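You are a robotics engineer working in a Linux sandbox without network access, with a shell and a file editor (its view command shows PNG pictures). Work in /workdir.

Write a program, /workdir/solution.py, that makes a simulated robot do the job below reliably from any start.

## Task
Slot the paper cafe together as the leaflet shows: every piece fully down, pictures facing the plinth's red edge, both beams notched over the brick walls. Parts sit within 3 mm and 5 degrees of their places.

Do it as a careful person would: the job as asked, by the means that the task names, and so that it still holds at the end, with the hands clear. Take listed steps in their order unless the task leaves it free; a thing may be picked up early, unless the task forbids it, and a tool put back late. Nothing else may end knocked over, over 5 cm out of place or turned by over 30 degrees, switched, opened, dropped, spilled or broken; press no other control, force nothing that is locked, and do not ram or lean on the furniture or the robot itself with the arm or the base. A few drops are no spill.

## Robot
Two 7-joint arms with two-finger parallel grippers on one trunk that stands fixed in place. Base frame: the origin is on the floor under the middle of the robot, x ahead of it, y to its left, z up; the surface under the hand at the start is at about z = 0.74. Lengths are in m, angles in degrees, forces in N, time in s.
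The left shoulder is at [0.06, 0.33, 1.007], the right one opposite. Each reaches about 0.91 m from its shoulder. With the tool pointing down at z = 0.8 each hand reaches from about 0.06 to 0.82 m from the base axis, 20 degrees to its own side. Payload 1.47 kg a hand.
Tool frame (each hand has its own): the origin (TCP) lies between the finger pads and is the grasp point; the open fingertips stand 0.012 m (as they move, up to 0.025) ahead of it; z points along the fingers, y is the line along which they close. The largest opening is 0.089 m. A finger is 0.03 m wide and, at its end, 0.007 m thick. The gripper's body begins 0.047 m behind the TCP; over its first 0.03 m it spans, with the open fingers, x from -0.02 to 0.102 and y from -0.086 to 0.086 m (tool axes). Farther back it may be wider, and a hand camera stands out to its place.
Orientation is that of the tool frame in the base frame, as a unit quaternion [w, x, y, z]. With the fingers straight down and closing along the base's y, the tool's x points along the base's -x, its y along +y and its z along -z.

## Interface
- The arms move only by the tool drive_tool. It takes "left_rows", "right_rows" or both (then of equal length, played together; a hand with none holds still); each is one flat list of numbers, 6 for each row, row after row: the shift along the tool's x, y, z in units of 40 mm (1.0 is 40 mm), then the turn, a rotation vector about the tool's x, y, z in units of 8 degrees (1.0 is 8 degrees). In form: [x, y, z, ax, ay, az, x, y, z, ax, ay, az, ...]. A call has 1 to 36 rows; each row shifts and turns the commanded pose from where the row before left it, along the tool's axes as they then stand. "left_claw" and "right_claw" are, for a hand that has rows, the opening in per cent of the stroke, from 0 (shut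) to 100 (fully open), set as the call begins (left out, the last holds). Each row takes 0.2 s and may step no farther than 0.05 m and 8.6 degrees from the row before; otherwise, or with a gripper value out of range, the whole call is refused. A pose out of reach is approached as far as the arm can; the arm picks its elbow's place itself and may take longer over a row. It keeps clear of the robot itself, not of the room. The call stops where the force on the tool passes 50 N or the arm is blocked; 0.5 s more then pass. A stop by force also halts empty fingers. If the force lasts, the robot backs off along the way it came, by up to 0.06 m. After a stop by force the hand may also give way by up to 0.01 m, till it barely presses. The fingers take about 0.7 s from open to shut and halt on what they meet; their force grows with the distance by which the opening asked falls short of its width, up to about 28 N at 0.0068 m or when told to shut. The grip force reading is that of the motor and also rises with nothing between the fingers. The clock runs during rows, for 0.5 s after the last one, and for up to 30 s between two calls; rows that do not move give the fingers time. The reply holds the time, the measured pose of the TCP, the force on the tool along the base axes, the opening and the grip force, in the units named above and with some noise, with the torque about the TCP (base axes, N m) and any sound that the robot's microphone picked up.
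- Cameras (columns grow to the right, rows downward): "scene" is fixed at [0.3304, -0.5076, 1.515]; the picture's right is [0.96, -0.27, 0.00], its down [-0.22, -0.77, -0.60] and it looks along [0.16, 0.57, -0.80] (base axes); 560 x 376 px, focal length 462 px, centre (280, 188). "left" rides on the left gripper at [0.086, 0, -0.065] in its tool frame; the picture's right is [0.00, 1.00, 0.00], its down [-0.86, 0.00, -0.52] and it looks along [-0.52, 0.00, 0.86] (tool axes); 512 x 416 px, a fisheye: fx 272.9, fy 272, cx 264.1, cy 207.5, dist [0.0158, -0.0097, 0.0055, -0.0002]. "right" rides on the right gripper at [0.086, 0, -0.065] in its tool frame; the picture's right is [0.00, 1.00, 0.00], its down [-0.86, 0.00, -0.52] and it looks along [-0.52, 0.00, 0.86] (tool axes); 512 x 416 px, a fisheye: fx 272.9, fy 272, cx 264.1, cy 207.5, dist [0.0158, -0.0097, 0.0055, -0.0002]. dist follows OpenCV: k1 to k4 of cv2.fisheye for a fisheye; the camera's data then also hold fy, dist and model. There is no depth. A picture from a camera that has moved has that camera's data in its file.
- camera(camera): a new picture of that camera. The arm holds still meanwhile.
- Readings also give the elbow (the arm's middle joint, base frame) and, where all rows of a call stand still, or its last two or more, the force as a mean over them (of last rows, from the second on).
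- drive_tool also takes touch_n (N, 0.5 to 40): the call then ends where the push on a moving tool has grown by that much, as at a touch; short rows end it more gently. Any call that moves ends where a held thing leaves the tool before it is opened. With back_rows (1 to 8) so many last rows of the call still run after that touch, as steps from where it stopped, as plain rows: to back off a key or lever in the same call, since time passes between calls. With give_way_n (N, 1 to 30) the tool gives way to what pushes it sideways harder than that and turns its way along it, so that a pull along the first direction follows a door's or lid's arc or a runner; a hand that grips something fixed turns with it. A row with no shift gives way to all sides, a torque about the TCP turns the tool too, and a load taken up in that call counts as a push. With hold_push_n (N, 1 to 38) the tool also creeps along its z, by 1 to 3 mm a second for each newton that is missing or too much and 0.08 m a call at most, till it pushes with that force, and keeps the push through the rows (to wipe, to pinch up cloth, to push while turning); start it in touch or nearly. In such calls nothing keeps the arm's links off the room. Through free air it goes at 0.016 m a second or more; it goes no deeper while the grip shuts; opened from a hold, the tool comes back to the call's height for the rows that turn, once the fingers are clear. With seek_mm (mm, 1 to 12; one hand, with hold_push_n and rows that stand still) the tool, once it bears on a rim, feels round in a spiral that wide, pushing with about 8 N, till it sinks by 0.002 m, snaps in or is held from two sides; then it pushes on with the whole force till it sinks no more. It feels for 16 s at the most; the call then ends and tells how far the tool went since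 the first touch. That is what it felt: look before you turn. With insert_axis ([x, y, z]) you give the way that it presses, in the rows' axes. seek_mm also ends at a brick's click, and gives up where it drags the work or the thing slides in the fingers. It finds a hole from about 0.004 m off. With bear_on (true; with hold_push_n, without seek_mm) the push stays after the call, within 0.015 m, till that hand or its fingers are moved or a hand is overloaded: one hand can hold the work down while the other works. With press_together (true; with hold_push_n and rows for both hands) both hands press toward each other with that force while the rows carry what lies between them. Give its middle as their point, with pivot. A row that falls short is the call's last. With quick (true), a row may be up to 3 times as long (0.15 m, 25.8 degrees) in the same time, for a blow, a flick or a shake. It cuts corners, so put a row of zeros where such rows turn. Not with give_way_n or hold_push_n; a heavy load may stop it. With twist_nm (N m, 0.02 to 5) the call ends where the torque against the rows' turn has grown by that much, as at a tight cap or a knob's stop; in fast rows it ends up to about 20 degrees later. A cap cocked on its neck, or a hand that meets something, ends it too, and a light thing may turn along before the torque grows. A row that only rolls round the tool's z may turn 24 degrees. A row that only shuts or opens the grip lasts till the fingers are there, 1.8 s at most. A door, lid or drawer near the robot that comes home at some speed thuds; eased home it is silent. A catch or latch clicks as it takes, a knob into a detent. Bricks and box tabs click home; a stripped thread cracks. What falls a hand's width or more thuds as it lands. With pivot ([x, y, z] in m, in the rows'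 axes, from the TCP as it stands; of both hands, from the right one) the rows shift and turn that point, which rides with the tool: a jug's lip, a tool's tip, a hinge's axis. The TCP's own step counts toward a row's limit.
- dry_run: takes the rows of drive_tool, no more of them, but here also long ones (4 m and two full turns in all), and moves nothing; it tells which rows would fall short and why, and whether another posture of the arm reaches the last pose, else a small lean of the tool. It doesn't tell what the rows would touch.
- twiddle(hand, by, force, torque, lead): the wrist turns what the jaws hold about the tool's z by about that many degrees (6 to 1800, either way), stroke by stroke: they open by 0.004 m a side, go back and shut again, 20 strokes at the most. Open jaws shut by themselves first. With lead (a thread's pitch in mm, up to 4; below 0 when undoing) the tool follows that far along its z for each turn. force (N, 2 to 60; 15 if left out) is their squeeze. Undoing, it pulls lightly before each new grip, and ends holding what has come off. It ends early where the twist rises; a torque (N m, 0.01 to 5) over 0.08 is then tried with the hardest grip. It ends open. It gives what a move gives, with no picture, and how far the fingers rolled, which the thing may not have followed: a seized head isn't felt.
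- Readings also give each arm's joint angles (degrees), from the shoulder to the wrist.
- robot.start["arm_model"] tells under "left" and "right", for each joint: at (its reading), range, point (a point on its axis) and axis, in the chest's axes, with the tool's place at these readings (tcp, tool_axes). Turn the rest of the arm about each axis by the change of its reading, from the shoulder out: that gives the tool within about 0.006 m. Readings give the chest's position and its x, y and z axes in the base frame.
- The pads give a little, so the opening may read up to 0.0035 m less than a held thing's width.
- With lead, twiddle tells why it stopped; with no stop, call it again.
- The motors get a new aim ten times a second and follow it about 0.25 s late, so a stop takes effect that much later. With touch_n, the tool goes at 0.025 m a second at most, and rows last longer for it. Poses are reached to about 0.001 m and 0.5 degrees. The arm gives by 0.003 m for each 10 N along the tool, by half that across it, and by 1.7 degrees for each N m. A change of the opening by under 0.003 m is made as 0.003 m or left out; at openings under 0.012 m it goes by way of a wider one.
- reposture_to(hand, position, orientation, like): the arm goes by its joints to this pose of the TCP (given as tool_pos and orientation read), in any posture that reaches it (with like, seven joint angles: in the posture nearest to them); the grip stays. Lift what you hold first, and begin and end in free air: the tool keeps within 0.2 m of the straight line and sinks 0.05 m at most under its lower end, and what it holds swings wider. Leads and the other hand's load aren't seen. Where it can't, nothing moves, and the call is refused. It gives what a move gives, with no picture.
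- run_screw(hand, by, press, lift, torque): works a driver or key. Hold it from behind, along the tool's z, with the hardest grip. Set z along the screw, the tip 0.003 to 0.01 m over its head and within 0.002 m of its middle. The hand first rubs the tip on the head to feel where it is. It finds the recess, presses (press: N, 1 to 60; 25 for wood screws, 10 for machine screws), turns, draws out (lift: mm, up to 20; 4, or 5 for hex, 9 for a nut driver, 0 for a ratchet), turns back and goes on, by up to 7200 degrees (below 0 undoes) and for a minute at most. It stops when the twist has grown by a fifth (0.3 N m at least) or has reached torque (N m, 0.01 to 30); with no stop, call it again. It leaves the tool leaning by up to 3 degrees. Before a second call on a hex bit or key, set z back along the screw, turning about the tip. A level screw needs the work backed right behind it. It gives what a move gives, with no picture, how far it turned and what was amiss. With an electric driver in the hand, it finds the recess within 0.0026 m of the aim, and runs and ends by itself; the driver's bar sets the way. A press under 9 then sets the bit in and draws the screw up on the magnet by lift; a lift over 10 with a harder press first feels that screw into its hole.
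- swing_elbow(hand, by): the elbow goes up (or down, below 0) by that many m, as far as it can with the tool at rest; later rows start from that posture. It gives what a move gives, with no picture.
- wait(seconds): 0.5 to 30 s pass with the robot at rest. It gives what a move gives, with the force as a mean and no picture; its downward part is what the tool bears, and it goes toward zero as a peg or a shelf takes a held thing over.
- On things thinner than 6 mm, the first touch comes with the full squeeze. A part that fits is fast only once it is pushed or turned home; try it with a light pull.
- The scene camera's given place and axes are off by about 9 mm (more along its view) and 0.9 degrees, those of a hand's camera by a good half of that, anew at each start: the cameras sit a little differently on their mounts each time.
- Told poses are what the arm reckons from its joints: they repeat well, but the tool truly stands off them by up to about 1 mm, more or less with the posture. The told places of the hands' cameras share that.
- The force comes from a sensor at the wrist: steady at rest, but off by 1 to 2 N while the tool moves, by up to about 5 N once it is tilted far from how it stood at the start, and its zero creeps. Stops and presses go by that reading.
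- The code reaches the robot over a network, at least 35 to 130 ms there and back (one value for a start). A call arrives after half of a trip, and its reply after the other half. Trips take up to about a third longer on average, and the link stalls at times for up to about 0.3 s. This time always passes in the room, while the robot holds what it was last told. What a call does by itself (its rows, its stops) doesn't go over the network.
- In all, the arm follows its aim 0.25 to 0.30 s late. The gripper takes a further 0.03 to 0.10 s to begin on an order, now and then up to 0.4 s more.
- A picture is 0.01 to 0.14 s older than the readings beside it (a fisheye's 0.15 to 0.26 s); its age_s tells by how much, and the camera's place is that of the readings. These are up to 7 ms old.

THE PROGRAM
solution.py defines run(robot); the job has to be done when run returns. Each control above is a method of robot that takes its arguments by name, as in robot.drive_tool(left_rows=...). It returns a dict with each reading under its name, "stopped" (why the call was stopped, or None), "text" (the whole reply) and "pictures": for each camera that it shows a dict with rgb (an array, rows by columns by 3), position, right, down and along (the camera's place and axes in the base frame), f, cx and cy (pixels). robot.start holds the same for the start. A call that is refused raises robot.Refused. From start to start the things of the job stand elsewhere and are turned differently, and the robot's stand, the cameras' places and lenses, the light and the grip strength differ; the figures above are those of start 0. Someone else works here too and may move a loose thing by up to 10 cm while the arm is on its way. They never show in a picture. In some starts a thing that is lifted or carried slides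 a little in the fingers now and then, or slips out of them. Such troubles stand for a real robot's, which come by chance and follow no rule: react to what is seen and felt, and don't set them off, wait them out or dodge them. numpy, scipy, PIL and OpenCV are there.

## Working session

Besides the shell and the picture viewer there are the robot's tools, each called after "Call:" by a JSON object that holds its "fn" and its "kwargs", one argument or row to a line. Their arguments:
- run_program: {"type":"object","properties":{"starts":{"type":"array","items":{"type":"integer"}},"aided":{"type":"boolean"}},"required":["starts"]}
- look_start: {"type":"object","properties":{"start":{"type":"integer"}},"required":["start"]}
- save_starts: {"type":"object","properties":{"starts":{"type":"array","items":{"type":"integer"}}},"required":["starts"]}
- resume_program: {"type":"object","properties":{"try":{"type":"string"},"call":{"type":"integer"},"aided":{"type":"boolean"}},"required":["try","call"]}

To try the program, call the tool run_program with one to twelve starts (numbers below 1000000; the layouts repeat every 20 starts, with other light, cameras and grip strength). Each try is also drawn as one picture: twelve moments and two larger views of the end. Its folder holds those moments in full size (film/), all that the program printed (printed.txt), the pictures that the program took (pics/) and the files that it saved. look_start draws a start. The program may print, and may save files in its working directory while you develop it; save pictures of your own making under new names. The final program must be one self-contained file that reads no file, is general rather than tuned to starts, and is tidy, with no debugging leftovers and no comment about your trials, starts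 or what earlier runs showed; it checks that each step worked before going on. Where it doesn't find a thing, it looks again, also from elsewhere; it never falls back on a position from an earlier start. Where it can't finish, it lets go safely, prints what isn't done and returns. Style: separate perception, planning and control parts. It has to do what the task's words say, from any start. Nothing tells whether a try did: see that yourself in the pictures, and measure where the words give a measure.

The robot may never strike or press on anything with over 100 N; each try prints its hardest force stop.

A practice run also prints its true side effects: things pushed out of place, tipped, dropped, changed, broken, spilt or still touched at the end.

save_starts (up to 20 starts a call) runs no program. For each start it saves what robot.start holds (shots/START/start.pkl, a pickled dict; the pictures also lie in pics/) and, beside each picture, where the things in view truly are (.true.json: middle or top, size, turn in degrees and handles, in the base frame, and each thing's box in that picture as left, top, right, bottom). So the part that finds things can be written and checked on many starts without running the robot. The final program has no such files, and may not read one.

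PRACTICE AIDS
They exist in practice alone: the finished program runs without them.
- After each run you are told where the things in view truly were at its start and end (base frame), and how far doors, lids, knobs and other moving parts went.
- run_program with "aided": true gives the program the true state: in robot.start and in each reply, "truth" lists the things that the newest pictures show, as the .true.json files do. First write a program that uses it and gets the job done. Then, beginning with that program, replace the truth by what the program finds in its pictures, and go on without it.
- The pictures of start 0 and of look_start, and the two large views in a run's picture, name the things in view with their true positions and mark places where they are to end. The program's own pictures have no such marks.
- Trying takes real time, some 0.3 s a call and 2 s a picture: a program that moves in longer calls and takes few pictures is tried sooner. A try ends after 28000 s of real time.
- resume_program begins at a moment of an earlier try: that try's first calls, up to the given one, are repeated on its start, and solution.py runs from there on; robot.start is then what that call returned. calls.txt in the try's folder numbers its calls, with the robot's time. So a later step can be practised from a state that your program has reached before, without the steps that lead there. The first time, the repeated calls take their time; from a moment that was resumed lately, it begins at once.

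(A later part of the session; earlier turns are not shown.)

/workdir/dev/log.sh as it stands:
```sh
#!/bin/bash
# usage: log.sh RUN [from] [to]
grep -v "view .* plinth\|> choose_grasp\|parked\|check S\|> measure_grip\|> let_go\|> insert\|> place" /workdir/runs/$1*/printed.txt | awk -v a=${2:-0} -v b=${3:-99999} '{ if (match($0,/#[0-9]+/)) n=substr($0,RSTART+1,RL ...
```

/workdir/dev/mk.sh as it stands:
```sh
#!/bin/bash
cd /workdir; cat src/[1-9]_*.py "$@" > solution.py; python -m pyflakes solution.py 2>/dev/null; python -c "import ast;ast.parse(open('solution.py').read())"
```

```bash
cd /workdir; sed -n 280,540p src/6_*.py; cat dev/tail.py dev/x_drop.py dev/x_cfg.py
```

```text
    def check(piece, views):
        """Sights a piece at its seat: fully down, unless the pictures fit clearly better otherwise."""
        seat = piece.nearest_seat()
        down = find_near(piece.art, views, seat, (1 if piece.art.tab else 6, 0, 0, LEAN, 0, 0))
        free = find_near(piece.art, views, [down.pose, seat @ shift(y=4)], (2, 3, 0, LEAN, 0, 4), slack=2)
        return down if down.gain > free.gain - 0.04 * free.cover else free

    def examine(self, piece, observer):
        """Sees how a piece stands in its seat. Anything amiss is seen from two sides before it is believed."""
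        seat, views = piece.nearest_seat(), []
        while len(views) < 3:
            views.append(self.observe_piece(observer, piece, seat, 170, earlier=views))
            found = self.check(piece, views)
            if found.sure(0.06, 0.66 - 0.08 * len(views)):
                piece.pose = found.pose
                if len(views) > 1 or piece.seated():
                    return
        piece.lose(seat)
        raise Setback('it is not in its seat')

    # Handling

    def free_arms(self):
        return [arm for arm in self.arms if not arm.held]

    def choose_grasp(self, piece, arms):
        """A piece that can't be grasped where it lies, or keeps being missed there, is pushed along first."""
        choice = self.planner.grasp(arms, piece) if len(piece.failed_grasps) < 3 else None
        if choice:
            return choice
        pose, plan, piece.failed_grasps = piece.pose, self.planner.push(arms, piece), []
        try:
            if plan:
                arm, tool, step = plan
                self.park(arm.other)
                self.go(arm, shift(z=HOVER) @ tool, 0)
                arm.push(tool, step)
                pose = frame(step) @ pose
        finally:
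            piece.lose(pose)
        raise Setback('it had to be pushed along' if plan else 'no hand can get at it')

    def look_before_taking(self, arm, piece, grasp):
        """Makes sure that a piece still stands in its rail, and sees exactly where."""
        place, views = piece.upright(), []
        while len(views) < 2:
            views.append(self.observe_piece(arm, piece, place, 130, gap=grasp.gap, earlier=views,
                                            near=approach(place @ grasp.tool, grasp)[0]))
            found = find_near(piece.art, views, place, (12, 0, 3, LEAN, 0, 0))
            if found.sure():
                piece.pose = found.pose
                return
        piece.lose(place)
        raise Setback('it is no longer where it stood')

    def take(self, piece):
        """Closes a hand on a piece, and returns that arm and its grasp."""
        arm, grasp = self.choose_grasp(piece, self.free_arms())
        self.park(arm.other)
        if piece.in_rail():
            self.look_before_taking(arm, piece, grasp)
            arm, grasp = self.choose_grasp(piece, [arm])
        pose, tool, upright = piece.pose, piece.pose @ grasp.tool, piece.upright() @ grasp.tool
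        before = approach(tool, grasp)[0]
        piece.failed_grasps.append(tool)
        if not self.travel(arm, before, grasp.gap):
            self.go(arm, before @ shift(z=-STANDOFF / 2), grasp.gap)
            arm.drive([before], 10)
        piece.lose(pose)
        if arm.close_in(tool, grasp):
            if apart(tool, upright)[1] > 0.5 and not grasp.pitch:
                arm.drive([upright @ inv(tool) @ arm.pose], 5)
            if arm.close_on(piece, grasp.grip, grasp.width):
                return arm, grasp
        arm.set_gap(grasp.gap)
        arm.step_by(-(grasp.bite + 15) * tool[:3, 2], 10)
        raise Setback('the fingers missed it')

    def fetch(self, piece):
        """Picks a piece up. A pinched one is lifted so high that it can swing freely."""
        arm, grasp = self.take(piece)
        low, high = shift(z=np.array([TAB_DEPTH + 2, LIFT + arm.pinching * grasp.lever])) @ inv(arm.kit) @ arm.aim
        arm.drive([low, within_reach(arm.shoulder, high)], (5, 10))
        piece.failed_grasps.clear()
        if arm.pinching:
            self.fit_grip(arm, [self.look(arm)], 1)

    def reseat(self, piece):
        """Brings a piece home that rides high or askew in its seat."""
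        seat, (arm, _) = piece.nearest_seat(), self.take(piece)
        arm.lower(seat, [shift(y=max((inv(seat) @ arm.load)[1, 3], 1)), shift(y=-4)], 1.3, 7)
        piece.failed_grasps.clear()
        self.let_go(arm, seat)

    def let_go(self, arm, seat):
        """Releases a seated piece, and has the other camera see how it stands."""
        piece = arm.held
        piece.pose = seat
        arm.release(RELEASE_GAP)
        arm.step_by((0, 0, TAB_DEPTH + HOVER), 15)
        self.examine(piece, arm if arm.other.held else arm.other)

    def place(self, arm, seat):
        """Carries the held piece over its seat, sees how it hangs, and puts it in."""
        piece, hover = arm.held, shift(z=arm.held.depth + HOVER) @ seat
        tops = None if piece.art.tab else self.wall_tops(arm.other, seat)
        if apart(hover, arm.load)[0] > 30:
            self.park(arm.other)
        self.go(arm, hover @ arm.grip)
        self.measure_grip(arm)
        if not (arm.insert(seat) if piece.art.tab else arm.straddle(seat, tops)):
            arm.step_by((0, 0, (hover - arm.load)[2, 3]), 10)
            raise Setback('it does not go in')
        self.let_go(arm, seat)

    def wall_tops(self, observer, seat):
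        """Sees how far the brick walls' tops stand off along a beam's seat, beginning at the beam's right end."""
        tops = []
        for wall in sorted(self.brick_walls(), key=lambda wall: -(inv(seat) @ wall.seat)[0, 3]):
            self.examine(wall, observer)
            top = shift(y=wall.art.height - NOTCH_DEPTH)
            tops.append((wall.pose @ top - wall.nearest_seat() @ top)[:3, 3] @ seat[:3, 0])
        return tops

    def hand_over(self, giver):
        """Passes a piece to the other hand, which takes it in a way that can seat it."""
        taker, piece = giver.other, giver.held
        self.park(taker)
        for gives, takes in itertools.islice(self.planner.meetings(giver, taker), 15):
            if taker.can_follow([takes @ shift(z=-STANDOFF), takes]) and self.travel(giver, gives):
                break
        else:
            self.set_down(giver)
            raise Setback('the hands cannot meet')
        self.measure_grip(giver, near=takes @ shift(z=-STANDOFF))
        pose, grasps = giver.load, self.planner.takeover(giver)
        cost = grasps.cost + strain(taker.shoulder, pose @ grasps.tool) + apart(takes, pose @ grasps.tool)[1] / 40
        for i in cheapest(cost, 6):
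            grasp = pick_out(grasps, i)
            if self.travel(taker, pose @ grasp.tool @ shift(z=-STANDOFF), HANDOVER_GAP):
                break
        else:
            raise Setback('the other hand cannot get at it')
        before = taker.pose
        taker.drive([approach(pose @ grasp.tool, grasp)[0]], 15)
        if not (taker.close_in(pose @ grasp.tool, grasp) and taker.close_on(piece, grasp.grip, THICKNESS)):
            taker.drive([before], 10, HANDOVER_GAP)
            raise Setback('the other hand missed it')
        giver.release(min(giver.gap + 12, FULL_GAP))
        giver.step_by(-STANDOFF * giver.pose[:3, 2], 15)

    def set_down(self, arm):
        """Lowers the held piece onto a free part of the board until it touches, and lets go."""
        self.park(arm.other)
        for _ in range(2):
            places = itertools.islice(self.planner.resting_places(arm), 20)
            if any(self.travel(arm, shift(z=HOVER) @ tool) for tool in places):
                break
            self.park(arm)
        arm.step_by((0, 0, TABLE_TOP - arm.pose[2, 3]), 3, touch=4, pressing=True)
        arm.held.lose(arm.load)
        arm.release(min(arm.gap + 12, FULL_GAP))
        arm.drive([arm.pose @ shift(z=-LIFT), shift(z=HOVER) @ arm.pose @ shift(z=-LIFT)], 15)

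    # The order of work

    def advance(self, piece):
        """Takes the next step that brings a piece towards its seat."""
        holder = next((arm for arm in self.arms if arm.held is piece), None)
        if holder and holder.gap < holder.width - 6:
            self.set_down(holder)
        elif holder:
            (cost,), (seat,) = self.planner.seating(holder, piece, holder.grip[None], -1.5)
            if np.isfinite(cost):
                self.place(holder, seat)
            else:
                self.hand_over(holder)
        elif piece.pose is None:
            self.search(piece)
        elif piece.in_slot() or self.under_beam(piece):
            self.reseat(piece)
        else:
            self.fetch(piece)

    def attempt(self, step, piece):
        piece.attempts += 1
        try:
            step(piece)
        except (Setback, self.robot.Refused) as reason:
            print(f'{piece.name}: {reason}')

    def needs_work(self, piece):
        borne = piece.art.tab or all(wall.seated() for wall in self.brick_walls())
        return borne and not piece.seated() and piece.attempts < ATTEMPTS

    def inspect(self, pieces):
        """Looks pieces over once more, in case later steps have disturbed them."""
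        views, points = [], vector(*combinations((-50, 10, 60), (-70, 0, 70), (20, 90)))
        for arm in self.arms:
            self.park(arm.other)
            views.append(self.observe(arm, None, points, [unit(np.array([-1, 0.35 * arm.side, 0.6]))], (230, 300)))
        for piece in list(filter(Piece.seated, pieces)):
            for view in views:
                view.expect(self.scene.drawn(piece))
            found = self.check(piece, views)
            if found.cover > 0.15 and (found.likeness < 0.35 or not piece.near_seat(found.pose, 2.2, 4.5)):
                self.attempt(partial(self.examine, observer=arm), piece)

    def assemble(self, pieces):
        while piece := next(filter(self.needs_work, pieces), None):
            self.attempt(self.advance, piece)
            for arm in self.arms:
                if arm.held and arm.held.attempts >= ATTEMPTS:
                    self.set_down(arm)

    def prepare(self):
        for arm in sorted(self.arms, key=lambda arm: arm.read('joint angles')[6]):
            arm.unfold()
        self.locate_kit()
        self.survey()

    def build(self):
        """The inside is finished and checked first, as the brick walls and the beams shut it in."""
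        self.prepare()
        first_wall = self.scene.pieces.index(self.brick_walls()[0])
        for pieces in (self.scene.pieces[:first_wall], self.scene.pieces[first_wall:]):
            self.assemble(pieces)
            self.inspect(pieces)
            self.assemble(pieces)

    def finish(self):
        """Empties the hands, takes them clear and tells what is left undone."""
        for arm in self.arms:
            try:
                if arm.held:
                    self.set_down(arm)
                self.park(arm)
            except (Setback, self.robot.Refused) as reason:
                print(f'The {arm.name} hand may not be clear: {reason}')
        undone = [piece.name for piece in self.scene.pieces if not piece.near_seat(piece.pose, 3, 5)]
        print('Not in place: ' + ', '.join(undone) if undone else 'The cafe is built.')


def run(robot):
    builder = Builder(robot)
    try:
        builder.build()
    except (Setback, robot.Refused) as reason:
        print(f'Cannot go on: {reason}')
    builder.finish()


# ======================= development tail (never in the final file) =======================
import time, pickle, traceback, functools
np.set_printoptions(precision=1, suppress=True, linewidth=220)
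DEV = dict(depth=0, t=0.0, calls=0, views=[], builder=None, truth=None, events=[])
def say(*a):
    print(f"{DEV['t']:6.1f} #{DEV['calls']:<4d}" + '  ' * DEV['depth'], *a)
def brief(a):
    if isinstance(a, (Arm, Piece)): return a.name
    if isinstance(a, Sighting): return f'S({six_of(a.pose)} gain {a.gain:.2f} like {a.likeness:.2f} cover {a.cover:.2f})'
    if isinstance(a, Grasp) and np.ndim(a.gap) == 0: return f'G({six_of(a.tool)} gap {a.gap} w {a.width} bite {a.bite} pitch {a.pitch})'
    if isinstance(a, tuple): return '(' + ', '.join(map(brief, a)) + ')'
    if isinstance(a, (bool, np.bool_, str)): return str(a)
    if isinstance(a, (int, float, np.floating)): return f'{a:.1f}'
    return ''
def traced(cls, *names):
    for name in names:
        def wrap(f, name=name):
            @functools.wraps(f)
            def g(self, *a, **k):
                say('>', name, getattr(self, 'name', ''), *[s for s in map(brief, a) if s])
                DEV['depth'] += 1; c = time.process_time()
                try:
                    r = f(self, *a, **k)
                finally:
                    DEV['depth'] -= 1
                if brief(r): say('<', name, brief(r), f'cpu {time.process_time() - c:.1f}')
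                return r
            return g
        setattr(cls, name, wrap(getattr(cls, name)))
class Spy:
    def __init__(self, robot):
        self.r, self.start, self.Refused = robot, robot.start, robot.Refused
    def __getattr__(self, name):
        def call(**k):
            DEV['calls'] += 1
            if DEV['calls'] > DEV.get('limit', 1100): raise RuntimeError('too many calls')
            try:
                reply = getattr(self.r, name)(**k)
            except self.Refused as e:
                say('!! refused', name, e); raise
            DEV['t'] = reply.get('t', DEV['t'])
            if name == 'camera' and 'truth' in reply: DEV['truth'] = reply['truth']
            if name == 'dry_run' and 'fall short' in reply['text']: say('dry:', reply['text'][:200])
            if name == 'drive_tool':
                side = 'left' if 'left_rows' in k else 'right'
                arm = DEV['builder'].arms[side == 'right']
                if reply['stopped'] or 'touch_n' in k or 'sound' in reply or side + '_claw' in k and arm.held is None and k[side + '_claw'] == 0:
                    arm.readings.update(reply)
                    foot = six_of(inv(arm.held.seat) @ arm.load) if arm.held else ''
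                    say('.', side, 'stop:', (reply['stopped'] or '-')[:70], 'F', np.array(reply[side + '_force']), f'gap {arm.gap:.1f}', foot, reply.get('sound', ''))
            return reply
        return call
def truth_of(piece):
    things = DEV['truth']
    if not things: return ''
    things = things['things'] if isinstance(things, dict) else things
    key = piece.name.replace('left ', '').replace('right ', '')
    plinth = [t for t in things if 'plinth' in t['name']]
    if plinth: DEV['plinth'] = np.array(plinth[0]['centre']) * 1000 + (0, 0, 8)
    if 'plinth' not in DEV: return ''
    return ' | '.join(f"{np.array(t['centre']) * 1000 - DEV['plinth']} yaw {t['yaw']} tilt {t['tilt']}" for t in things if key in t['name'])
def told(piece, pose):
    c = (pose @ piece.art.centre)[:3, 3]
    say('=', piece.name, 'centre', c, 'yaw', f'{np.degrees(np.arctan2(pose[1, 0], pose[0, 0])):.1f}', 'tilt', f'{np.degrees(np.arccos(np.clip(pose[2, 1], -1, 1))):.1f}', ' TRUE', truth_of(piece))
def after(cls, name, hook):
    f = getattr(cls, name)
    def g(self, *a, **k):
        r = f(self, *a, **k); hook(self, r, *a, **k); return r
    setattr(cls, name, g)
def keep_view(self, view, arm, sought=None):
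    DEV['views'].append(dict(call=DEV['calls'], arm=arm.name, rgb=np.uint8(view.rgb), focal=view.focal, centre=view.centre, dist=view.distortion, pose=view.pose,
        sought=sought and sought.name, pieces={p.name: p.pose for p in self.scene.pieces}, truth=DEV['truth'], plinth=DEV.get('plinth'),
        arms=[dict(pose=a.pose, gap=a.gap, grip=a.grip, held=a.held and a.held.name, kit=a.kit, mount=a.mount) for a in self.arms]))
after(Builder, 'look', keep_view)
_fit = fit_plinth
def fit_plinth(*a):
    DEV['fit'] = _fit(*a); return DEV['fit']
after(Builder, 'look', lambda s, r, arm, *a: say('view', arm.name, 'plinth', None if DEV['fit'] is None else np.round(six_of(DEV['fit']), 1).tolist(), f'misfit {r.misfit([]):.2f}'))
_attempt = Builder.attempt
def _a(self, step, piece):
    DEV.setdefault('states', []).append(dict(call=DEV['calls'], pieces=[(p.pose, p.last_pose, p.attempts) for p in self.scene.pieces],
        arms=[dict(kit=a.kit, mount=a.mount, grip=a.grip, width=a.width, held=a.held and a.held.name, aim=a.aim, doubt=a.doubt) for a in self.arms],
        readings={k: v for k, v in self.arms[0].readings.items() if k.startswith(('left', 'right', 'chest'))}))
    return _attempt(self, step, piece)
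Builder.attempt = _a
after(Builder, 'calibrate', lambda s, r, arm: say('kit', six_of(arm.kit), 'mount', six_of(arm.mount)))
after(Builder, 'survey', lambda s, r: [told(p, p.pose) for p in s.scene.pieces if p.pose is not None])
after(Builder, 'measure_grip', lambda s, r, arm, **k: (told(arm.held, arm.load), say('grip', six_of(arm.grip))))
_check = Builder.check
def _c(p, v):
    r = _check(p, v); say('check', brief(r)); told(p, r.pose); return r
Builder.check = staticmethod(_c)
after(Builder, 'look_before_taking', lambda s, r, arm, p, g: told(p, p.pose))
after(Builder, 'search', lambda s, r, p: told(p, p.pose))
for name in ('near', 'in_rails', 'anywhere'):
    def _w(*a, f=globals()['find_' + name], name=name, **k):
        r = f(*a, **k); say(name, brief(r)); return r
    globals()['find_' + name] = _w
traced(Builder, 'locate_kit', 'calibrate', 'survey', 'search', 'measure_grip', 'choose_grasp', 'fetch', 'reseat', 'let_go', 'place', 'wall_tops', 'hand_over', 'set_down', 'relocate', 'inspect', 'finish')
after(Builder, 'wall_tops', lambda s, r, *a: say('tops', np.array(r)))
_drive = Arm.drive
def _d(self, waypoints, *a, **k):
    try: return _drive(self, waypoints, *a, **k)
    except Shortfall:
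        say('SHORT', self.name, six_of(inv(waypoints[-1]) @ self.pose), 'goal', six_of(waypoints[-1]), self.read('joint angles').round(), self.readings['text'][:300].replace(chr(10), ' ')); raise
Arm.drive = _d
_push = Arm.push
def _g(self, first, step):
    say('push', six_of(first), step); _push(self, first, step); say('pushed', six_of(self.pose))
Arm.push = _g
traced(Arm, 'feel_down', 'scoop_up', 'straddle', 'insert', 'unfold', 'rise')
after(Builder, 'park', lambda s, r, arm, *a: say('parked', arm.name, arm.read('joint angles').round()))
def run(robot):
    spy = Spy(robot)
    if 'start' in DEV: spy.start = DEV['start']
    builder = DEV['builder'] = Builder(spy)
    try:
        try:
            builder.build()
        except (Setback, robot.Refused) as reason:
            print(f'Cannot go on: {reason}')
        builder.finish()
    except Exception:
        print(traceback.format_exc())
    pickle.dump(DEV['views'], open('views.pkl', 'wb')); pickle.dump(DEV.get('states'), open('states.pkl', 'wb'))
    print('cpu', time.process_time(), 'calls', DEV['calls'], 'attempts', [p.attempts for p in builder.scene.pieces])

DROPS, DROP_RANDOM = set(), np.random.default_rng(DROP_SEED)
_place = Builder.place
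def _dropping(self, arm, seat):
    piece = arm.held
    if piece.name in DROPS or not any(k in piece.name for k in DROP_THESE):
        return _place(self, arm, seat)
    DROPS.add(piece.name)
    self.park(arm.other)
    goal = shift(z=piece.depth + HOVER) @ seat @ arm.grip
    way = next(self.planner.routes(arm, goal, arm.gap))
    tools = np.concatenate(glide(arm.shoulder, [arm.pose, *way], 25, 8))
    n = int(np.clip(DROP_RANDOM.uniform(-0.1, 1.1), 0, 0.999) * len(tools))
    arm.drive(list(tools[:n + 1]), 45) if n < 6 else arm.drive(list(tools[n % 3:n + 1:3]), 30)
    say('DROP', piece.name, six_of(arm.load))
    piece.lose(arm.load); arm.release(9); arm.set_gap(0)
    raise Setback('dropped on purpose')
Builder.place = _dropping
DROP_SEED, DROP_THESE = 3, ['brick', 'beam']
```

```bash
cd /workdir; cat dev/resume.py; cat dev/brief.sh; python dev/resume.py 022_start26 258 260; dev/mk.sh dev/tail.py dev/x_resume.py; ls runs | tail -12
```

```text
"""usage: resume.py RUN call  -> dev/x_resume.py restoring the state of the last attempt that began at or before that call"""
import sys, glob, pickle, base64
run, call = sys.argv[1], int(sys.argv[2])
S = pickle.load(open(glob.glob(f'/workdir/runs/{run}*/states.pkl')[0], 'rb'))
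s = [s for s in S if s['call'] <= call][-1]
open('/workdir/dev/x_resume.py', 'w').write(f'''
import base64
STATE = pickle.loads(base64.b64decode({base64.b64encode(pickle.dumps(s))!r}))
DEV['start'], DEV['calls'] = STATE['readings'], STATE['call']
DEV['limit'] = STATE['call'] + {int(sys.argv[3]) if len(sys.argv) > 3 else 1100}
def _init(self, robot, name, readings):
    self.robot, self.name, self.readings, self.side = robot, name, readings, 1 if name == 'left' else -1
    self.chest = frame(np.multiply(readings['chest position'], 1000))
    self.__dict__.update(STATE['arms'][name == 'right'])
Arm.__init__ = _init
def _prepare(self):
    self.scene.unsurveyed = []
    for p, (pose, seen, attempts, *rest) in zip(self.scene.pieces, STATE['pieces']):
        p.pose, p.last_pose, p.attempts = pose, seen if np.ndim(seen) == 2 else frame(seen) @ STANDING @ inv(p.art.centre), min(attempts, 2)
        if rest: p.hint = rest[0]
    for a in self.arms:
        a.held = next((p for p in self.scene.pieces if p.name == a.held), None)
    if self.scene.pieces[9].seated() and not all(p.seated() for p in self.scene.pieces[10:]): Builder.inspect = lambda *a: None
Builder.prepare = _prepare
''')
print('resume at call', s['call'])
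#!/bin/bash
# usage: brief.sh RUN from to  (short log)
/workdir/dev/log.sh $1 $2 $3 | grep -v " near S\|> unfold\|> fetch\|^  \|^ *File\|^ *\^\|^ *~" | sed 's/^ *[0-9.]* #/#/; s/ centre / /; s/cpu [0-9.]*//; s/stopped in row //; s/G(\[[^]]*\]/G(/; s/anywhere S(\[[^]]*\]/any/; s/\. \]/]/g; s/\. / /g; s/\.\]/]/g' | cut -c1-135
resume at call 258
019_start2
020_start2
021_start2
022_start24
022_start25
022_start26
022_start27
023_start24
024_start24
025_start24
026_start24
027_start26
```

Call:
{"fn": "resume_program", "kwargs": {
  "try": "022_start26",
  "call": 258
}}

```text
start 26: the program ran to its end; ended at 1032 s after 260 calls; force stops 0; side effects: none; picture: runs/028_start26/film.png
truly, at the start (base frame, m): espresso machine cutout middle [0.55, -0.215, 0.787], turned -90.0 degrees; dresser cutout middle [0.55, -0.305, 0.79], turned -90.0 degrees; counter cutout middle [0.55, 0.215, 0.781], turned -90.0 degrees; pot plant cutout middle [0.55, 0.12, 0.783], turned -90.0 degrees; red chair cutout middle [0.475, -0.205, 0.778], turned -90.0 degrees; round table cutout middle [0.475, 0.25, 0.776], turned -90.0 degrees; blue chair cutout middle [0.475, 0.12, 0.778], turned -90.0 degrees; flower box cutout middle [0.475, -0.31, 0.771], turned -90.0 degrees; chalkboard cutout middle [0.475, 0.182, 0.775], turned -90.0 degrees; striped wall cutout middle [0.647, -0.04, 0.807], turned -90.0 degrees; brick wall cutout middle [0.64, 0.182, 0.807], turned -90.0 degrees; brick wall cutout middle [0.64, -0.262, 0.807], turned -90.0 degrees; bunting beam cutout middle [0.41, 0.182, 0.764], turned -90.0 degrees; awning beam cutout middle [0.41, -0.262, 0.77], turned -90.0 degrees; chequered plinth middle [0.52, -0.04, 0.759], turned -90.0 degrees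; blue project board middle [0.525, -0.04, 0.751], turned -90.0 degrees
truly, at the end (base frame, m): espresso machine cutout middle [0.557, -0.003, 0.792], turned -90.0 degrees; dresser cutout middle [0.557, -0.074, 0.795], turned -90.0 degrees; counter cutout middle [0.53, -0.02, 0.785], turned -90.0 degrees; pot plant cutout middle [0.53, -0.091, 0.788], turned -90.0 degrees; red chair cutout middle [0.501, -0.006, 0.783], turned -90.0 degrees; round table cutout middle [0.502, -0.042, 0.78], turned -90.0 degrees; blue chair cutout middle [0.501, -0.076, 0.783], turned -90.0 degrees; flower box cutout middle [0.469, 0.011, 0.776], turned -90.0 degrees; chalkboard cutout middle [0.469, -0.093, 0.78], turned -90.0 degrees; striped wall cutout middle [0.587, -0.039, 0.811], turned -90.0 degrees; brick wall cutout middle [0.521, 0.04, 0.811], turned 0.0 degrees; brick wall cutout middle [0.64, -0.262, 0.807], turned -90.0 degrees; bunting beam cutout middle [0.41, 0.182, 0.764], turned -90.0 degrees; awning beam cutout middle [0.41, -0.262, 0.77], turned -90.0 degrees; chequered plinth middle [0.521, -0.039, 0.759], turned -90.0 degrees; blue project board middle [0.525, -0.04, 0.751], turned -90.0 degrees
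.  -12.   89.9   0.    0. ] gain 0.20 like 0.76 cover 0.51)
1018.3 #512      near S([  0.4  80.  -12.5  89.6  -0.2   0.2] gain 0.20 like 0.77 cover 0.51)
1018.3 #512      check S([ -0.4  80.  -12.   89.9   0.    0. ] gain 0.20 like 0.76 cover 0.51)
1018.3 #512      = left brick wall centre [-0.4 80.1 44. ] yaw 0.0 tilt 0.1  TRUE 
1018.3 #512  > fetch  right brick wall
1018.3 #512    > choose_grasp  right brick wall
1018.3 #512    < choose_grasp (right, G([  -0.   100.2    0.    -0.  -127.3  127.3] gap 18 w 3 bite 37 pitch 0)) cpu 0.3
1024.4 #514    > unfold left
1026.1 #515    parked left [  14.  -48.  -16.  142.  -12.   84. -145.]
1031.5 #518    view right plinth None misfit 0.06
1031.5 #518    near S([ 119.5 -222.2  -16.    69.   -69.   -69.5] gain 0.33 like 0.79 cover 0.70)
1031.5 #518    = right brick wall centre [ 119.9 -222.2   40. ] yaw -90.0 tilt 0.4  TRUE 
1031.5 #518    > choose_grasp  right brick wall
1031.5 #518    < choose_grasp (right, G([  -0.   100.2    0.    -0.  -127.3  127.3] gap 18 w 3 bite 37 pitch 0)) cpu 0.3
Traceback (most recent call last):
  File "solution.py", line 2173, in run
    builder.build()
    ~~~~~~~~~~~~~^^
  File "solution.py", line 2029, in build
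    self.assemble(pieces)
    ~~~~~~~~~~~~~^^^^^^^^
  File "solution.py", line 2013, in assemble
    self.attempt(self.advance, piece)
    ~~~~~~~~~~~~^^^^^^^^^^^^^^^^^^^^^
  File "solution.py", line 2138, in _a
    return _attempt(self, step, piece)
  File "solution.py", line 1990, in attempt
    step(piece)
    ~~~~^^^^^^^
  File "solution.py", line 1985, in advance
    self.fetch(piece)
    ~~~~~~~~~~^^^^^^^
  File "solution.py", line 2077, in g
    r = f(self, *a, **k)
  File "solution.py", line 1883, in fetch
    arm, grasp = self.take(piece)
                 ~~~~~~~~~^^^^^^^
  File "solution.py", line 1868, in take
    if not self.travel(arm, before, grasp.gap):
           ~~~~~~~~~~~^^^^^^^^^^^^^^^^^^^^^^^^
  File "solution.py", line 1557, in travel
    if arm.can_follow(way):
       ~~~~~~~~~~~~~~^^^^^
  File "solution.py", line 1360, in can_follow
    reply = self.robot.dry_run(**{f'{self.name}_rows': np.ravel(self.rows(waypoints, 150, 40, 0)).tolist()})
  File "solution.py", line 2090, in call
    if DEV['calls'] > DEV.get('limit', 1100): raise RuntimeError('too many calls')
                                              ^^^^^^^^^^^^^^^^^^^^^^^^^^^^^^^^^^^^
RuntimeError: too many calls

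cpu 129.883837602 calls 519 attempts [2, 2, 2, 2, 10, 2, 2, 2, 2, 2, 2, 1, 0, 0]
```

```bash
cd /workdir; dev/brief.sh 028_start26 258 400 | grep -v "view \|parked\| any \|check S" | head -120
```

```text
#258 > search blue chair
#280 = blue chair [-46 104.9 -10] yaw -91.1 tilt 79.8 TRUE 
#280 < choose_grasp (left, G( gap 65.94478478075365 w 53.94478478075365 bite 1.8800774812698364 pitch 0.0)) 
#282 > feel_down left G( gap 65.94478478075365 w 53.94478478075365 bite 1.8800774812698364 pitch 0.0)
#283  left stop: - F [-0.2 -0.7 3.9] gap 66.0 
#283 < feel_down True 
#284  left stop: - F [0.8 1.4 9.3] gap 53.6 
#286 > hand_over left
#286 > set_down left
#289  left stop: touch@18 F [ 0.1 -0.5 1.5] gap 52.0 [-50.5 -11.6 87.6 46.8 33.9 -61.6] 
blue chair: the hands cannot meet
#291 > search blue chair
#312 = blue chair [-101.3 -16.7 -14.7] yaw -16.2 tilt 90.8 TRUE 
#312 < choose_grasp (left, G( gap 47.93154087101919 w 35.93154087101919 bite 1.2005606889724731 pitch 0.0)) 
#316 > feel_down left G( gap 47.93154087101919 w 35.93154087101919 bite 1.2005606889724731 pitch 0.0)
#317  left stop: touch@13 F [0.3 0 1.2] gap 47.5 
#318 < feel_down True 
#319  left stop: - F [-1 -0.1 1.8] gap 0.0 
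blue chair: the fingers missed it
#321 > search blue chair
#321 > rise left
#341 = blue chair [-92.2 -0.8 11.8] yaw 50.0 tilt 0.9 TRUE 
#341 < choose_grasp (right, G( gap 18 w 3 bite 33 pitch 0)) 
#344  right stop: - F [0.4 0.5 0.1] gap 17.5 
#345  right stop: - F [0.6 0.5 0.1] gap 2.9 
#353 = blue chair [-18.9 -36.4 57.9] yaw -90.0 tilt 0.1 TRUE 
#353 grip [ 0.1 46.8 0 90 -0.1 -0.1]
#354  right stop: touch@20 F [0 0.4 0.4] gap 2.9 [-0.5 0.5 -0.3 -0 -0 0.1] 
#354 < insert True 
#359 = blue chair [-17.6 -36.8 15] yaw -90.0 tilt 2.9 TRUE 
#359 < choose_grasp (left, G( gap 18 w 3 bite 33 pitch 0)) 
#367 = round table [-44.7 290.6 8.7] yaw -90.0 tilt 0.6 TRUE 
#367 < choose_grasp (left, G( gap 18 w 3 bite 33 pitch 0)) 
#370  left stop: - F [0.4 0 0.8] gap 18.4 
#372  left stop: - F [-0.6 0 1.1] gap 3.2 
#380 = round table [-20 -1.2 55.6] yaw -90.1 tilt 1.9 TRUE 
#380 grip [ 0.9 41.8 0 90 -1.5 -1.5]
#381  left stop: touch@20 F [0.2 0.2 1] gap 3.2 [ 0.3 0.8 -0 -0.2 0.3 0.2] 
#381 < insert True 
#384 = round table [-17.7 -2 12.7] yaw -90.0 tilt 3.1 TRUE 
#384 < choose_grasp (right, G( gap 18 w 3 bite 37 pitch 0)) 
#389 = red chair [ -44.5 -165 10.9] yaw -90.0 tilt 0.1 TRUE 
#389 < choose_grasp (right, G( gap 18 w 3 bite 37 pitch 0)) 
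#392  right stop: - F [ 0.5 0.2 -0.1] gap 17.5 
#393  right stop: - F [ 1.7 0.1 -0.3] gap 2.9 
```

```bash
cd /workdir/dev; cat v1.py; ../dev/log.sh 028_start26 284 345 | cut -c1-170 | head -90
```

```text
from lib import *
V=views_of(sys.argv[1]); calls=list(map(int,sys.argv[2:]))
P=[panel(expected_view(d)[0]) for d in V if d['call'] in calls]
save('a',[[p[0] for p in P],[p[1] for p in P]])
 551.4 #284 . left stop: - F [0.8 1.4 9.3] gap 53.6 
 554.0 #286 near S([ -21.8 116.9 24.5 -115.8 125.4 44.7] gain 0.92 like 0.88 cover 1.22)
 554.0 #286 > hand_over left
 554.0 #286 > set_down left
 564.5 #289 . left stop: touch@18 F [ 0.1 -0.5 1.5] gap 52.0 [-50.5 -11.6 87.6 46.8 33.9 -61.6] 
blue chair: the hands cannot meet
 568.3 #291 > search blue chair
 592.2 #306 near S([ 8.4 -51.5 -12. 68.6 -68.6 -69.7] gain 0.35 like 0.80 cover 0.92)
 592.2 #306 near S([ 9.8 19.3 -12. 69.2 -69.2 -69.3] gain 0.25 like 0.75 cover 0.71)
 592.2 #306 anywhere S([ -93.9 9.3 -14.4 -177.6 24.9 -1.7] gain 1.56 like 0.93 cover 1.82)
 609.7 #312 anywhere S([ -93.8 9.3 -14.4 -177.6 25.2 -2. ] gain 3.32 like 0.97 cover 3.77)
 609.7 #312 = blue chair centre [-101.3 -16.7 -14.7] yaw -16.2 tilt 90.8 TRUE 
 609.7 #312 > fetch blue chair
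 609.7 #312 < choose_grasp (left, G([-18.3 16.6 -24.9 -0.2 -0. 5. ] gap 47.93154087101919 w 35.93154087101919 bite 1.2005606889724731 pitch 0.0)) cpu 2.8
 628.8 #316 > feel_down left G([-18.3 16.6 -24.9 -0.2 -0. 5. ] gap 47.93154087101919 w 35.93154087101919 bite 1.2005606889724731 pitch 0.0)
 632.2 #317 . left stop: touch@13 F [0.3 0. 1.2] gap 47.5 
 633.2 #318 < feel_down True cpu 0.0
 635.0 #319 . left stop: - F [-1. -0.1 1.8] gap 0.0 
blue chair: the fingers missed it
 638.0 #321 > search blue chair
 638.0 #321 > rise left
 641.9 #322 > unfold left
 660.1 #335 near S([ 37.2 35.8 -12. 71.2 -71.2 -68. ] gain 0.10 like 0.63 cover 0.39)
 660.1 #335 near S([ 37.2 -34.4 -12. 69.8 -69.8 -68.9] gain 0.17 like 0.66 cover 0.51)
 660.1 #335 near S([ 8.6 -52. -12. 68.7 -68.7 -69.7] gain 0.35 like 0.77 cover 0.94)
 660.1 #335 near S([ 10.2 18.7 -12. 69.6 -69.6 -69.1] gain 0.27 like 0.76 cover 0.82)
 660.1 #335 anywhere S([-91.6 -1. -15.1 83. 37.9 38.6] gain 0.63 like 0.70 cover 1.52)
 683.3 #341 anywhere S([-91.8 -0.8 -15.2 83.3 38.4 39.6] gain 1.58 like 0.80 cover 3.23)
 683.3 #341 = blue chair centre [-92.2 -0.8 11.8] yaw 50.0 tilt 0.9 TRUE 
 683.3 #341 > fetch blue chair
 683.3 #341 < choose_grasp (right, G([-0. 46.2 0. 90. 0. -0. ] gap 18 w 3 bite 33 pitch 0)) cpu 0.2
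 700.4 #344 . right stop: - F [0.4 0.5 0.1] gap 17.5 
 702.2 #345 . right stop: - F [0.6 0.5 0.1] gap 2.9 
```

```bash
cd /workdir/dev; python v1.py 028_start26 286 312 338 341
```

```text
(no output)
```

View /workdir/view/a.png

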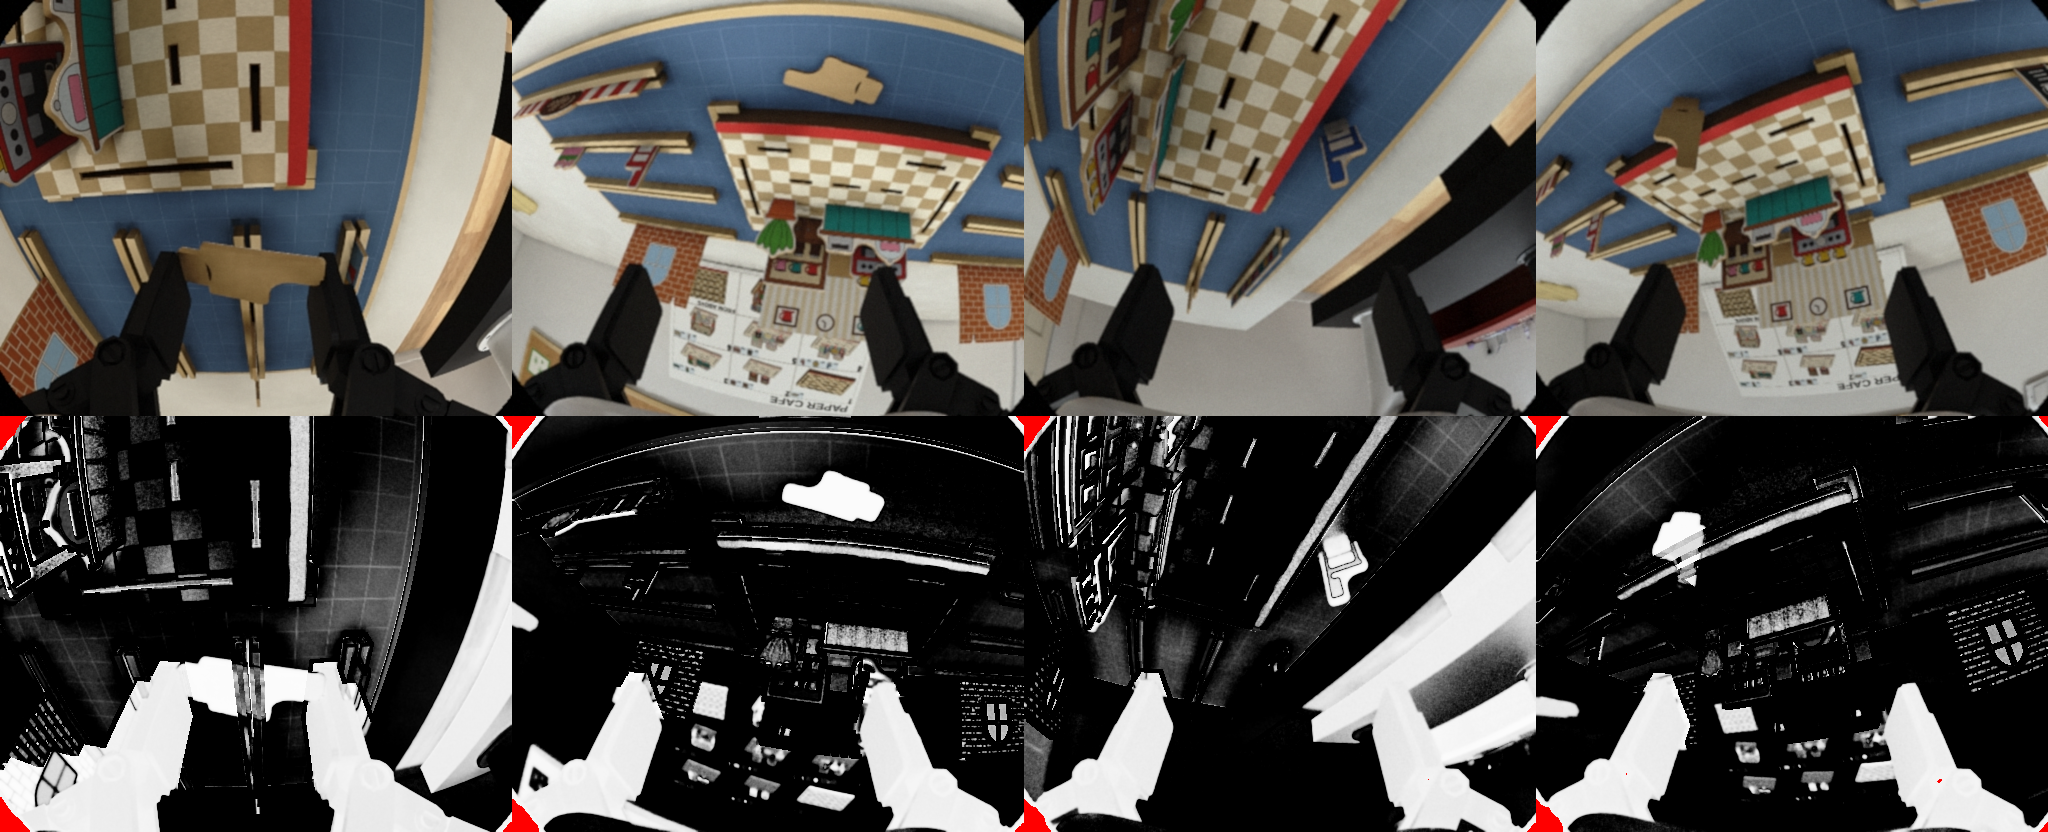

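```bash
cd /workdir; nproc; dev/mk.sh dev/tail.py
```

```text
2
```

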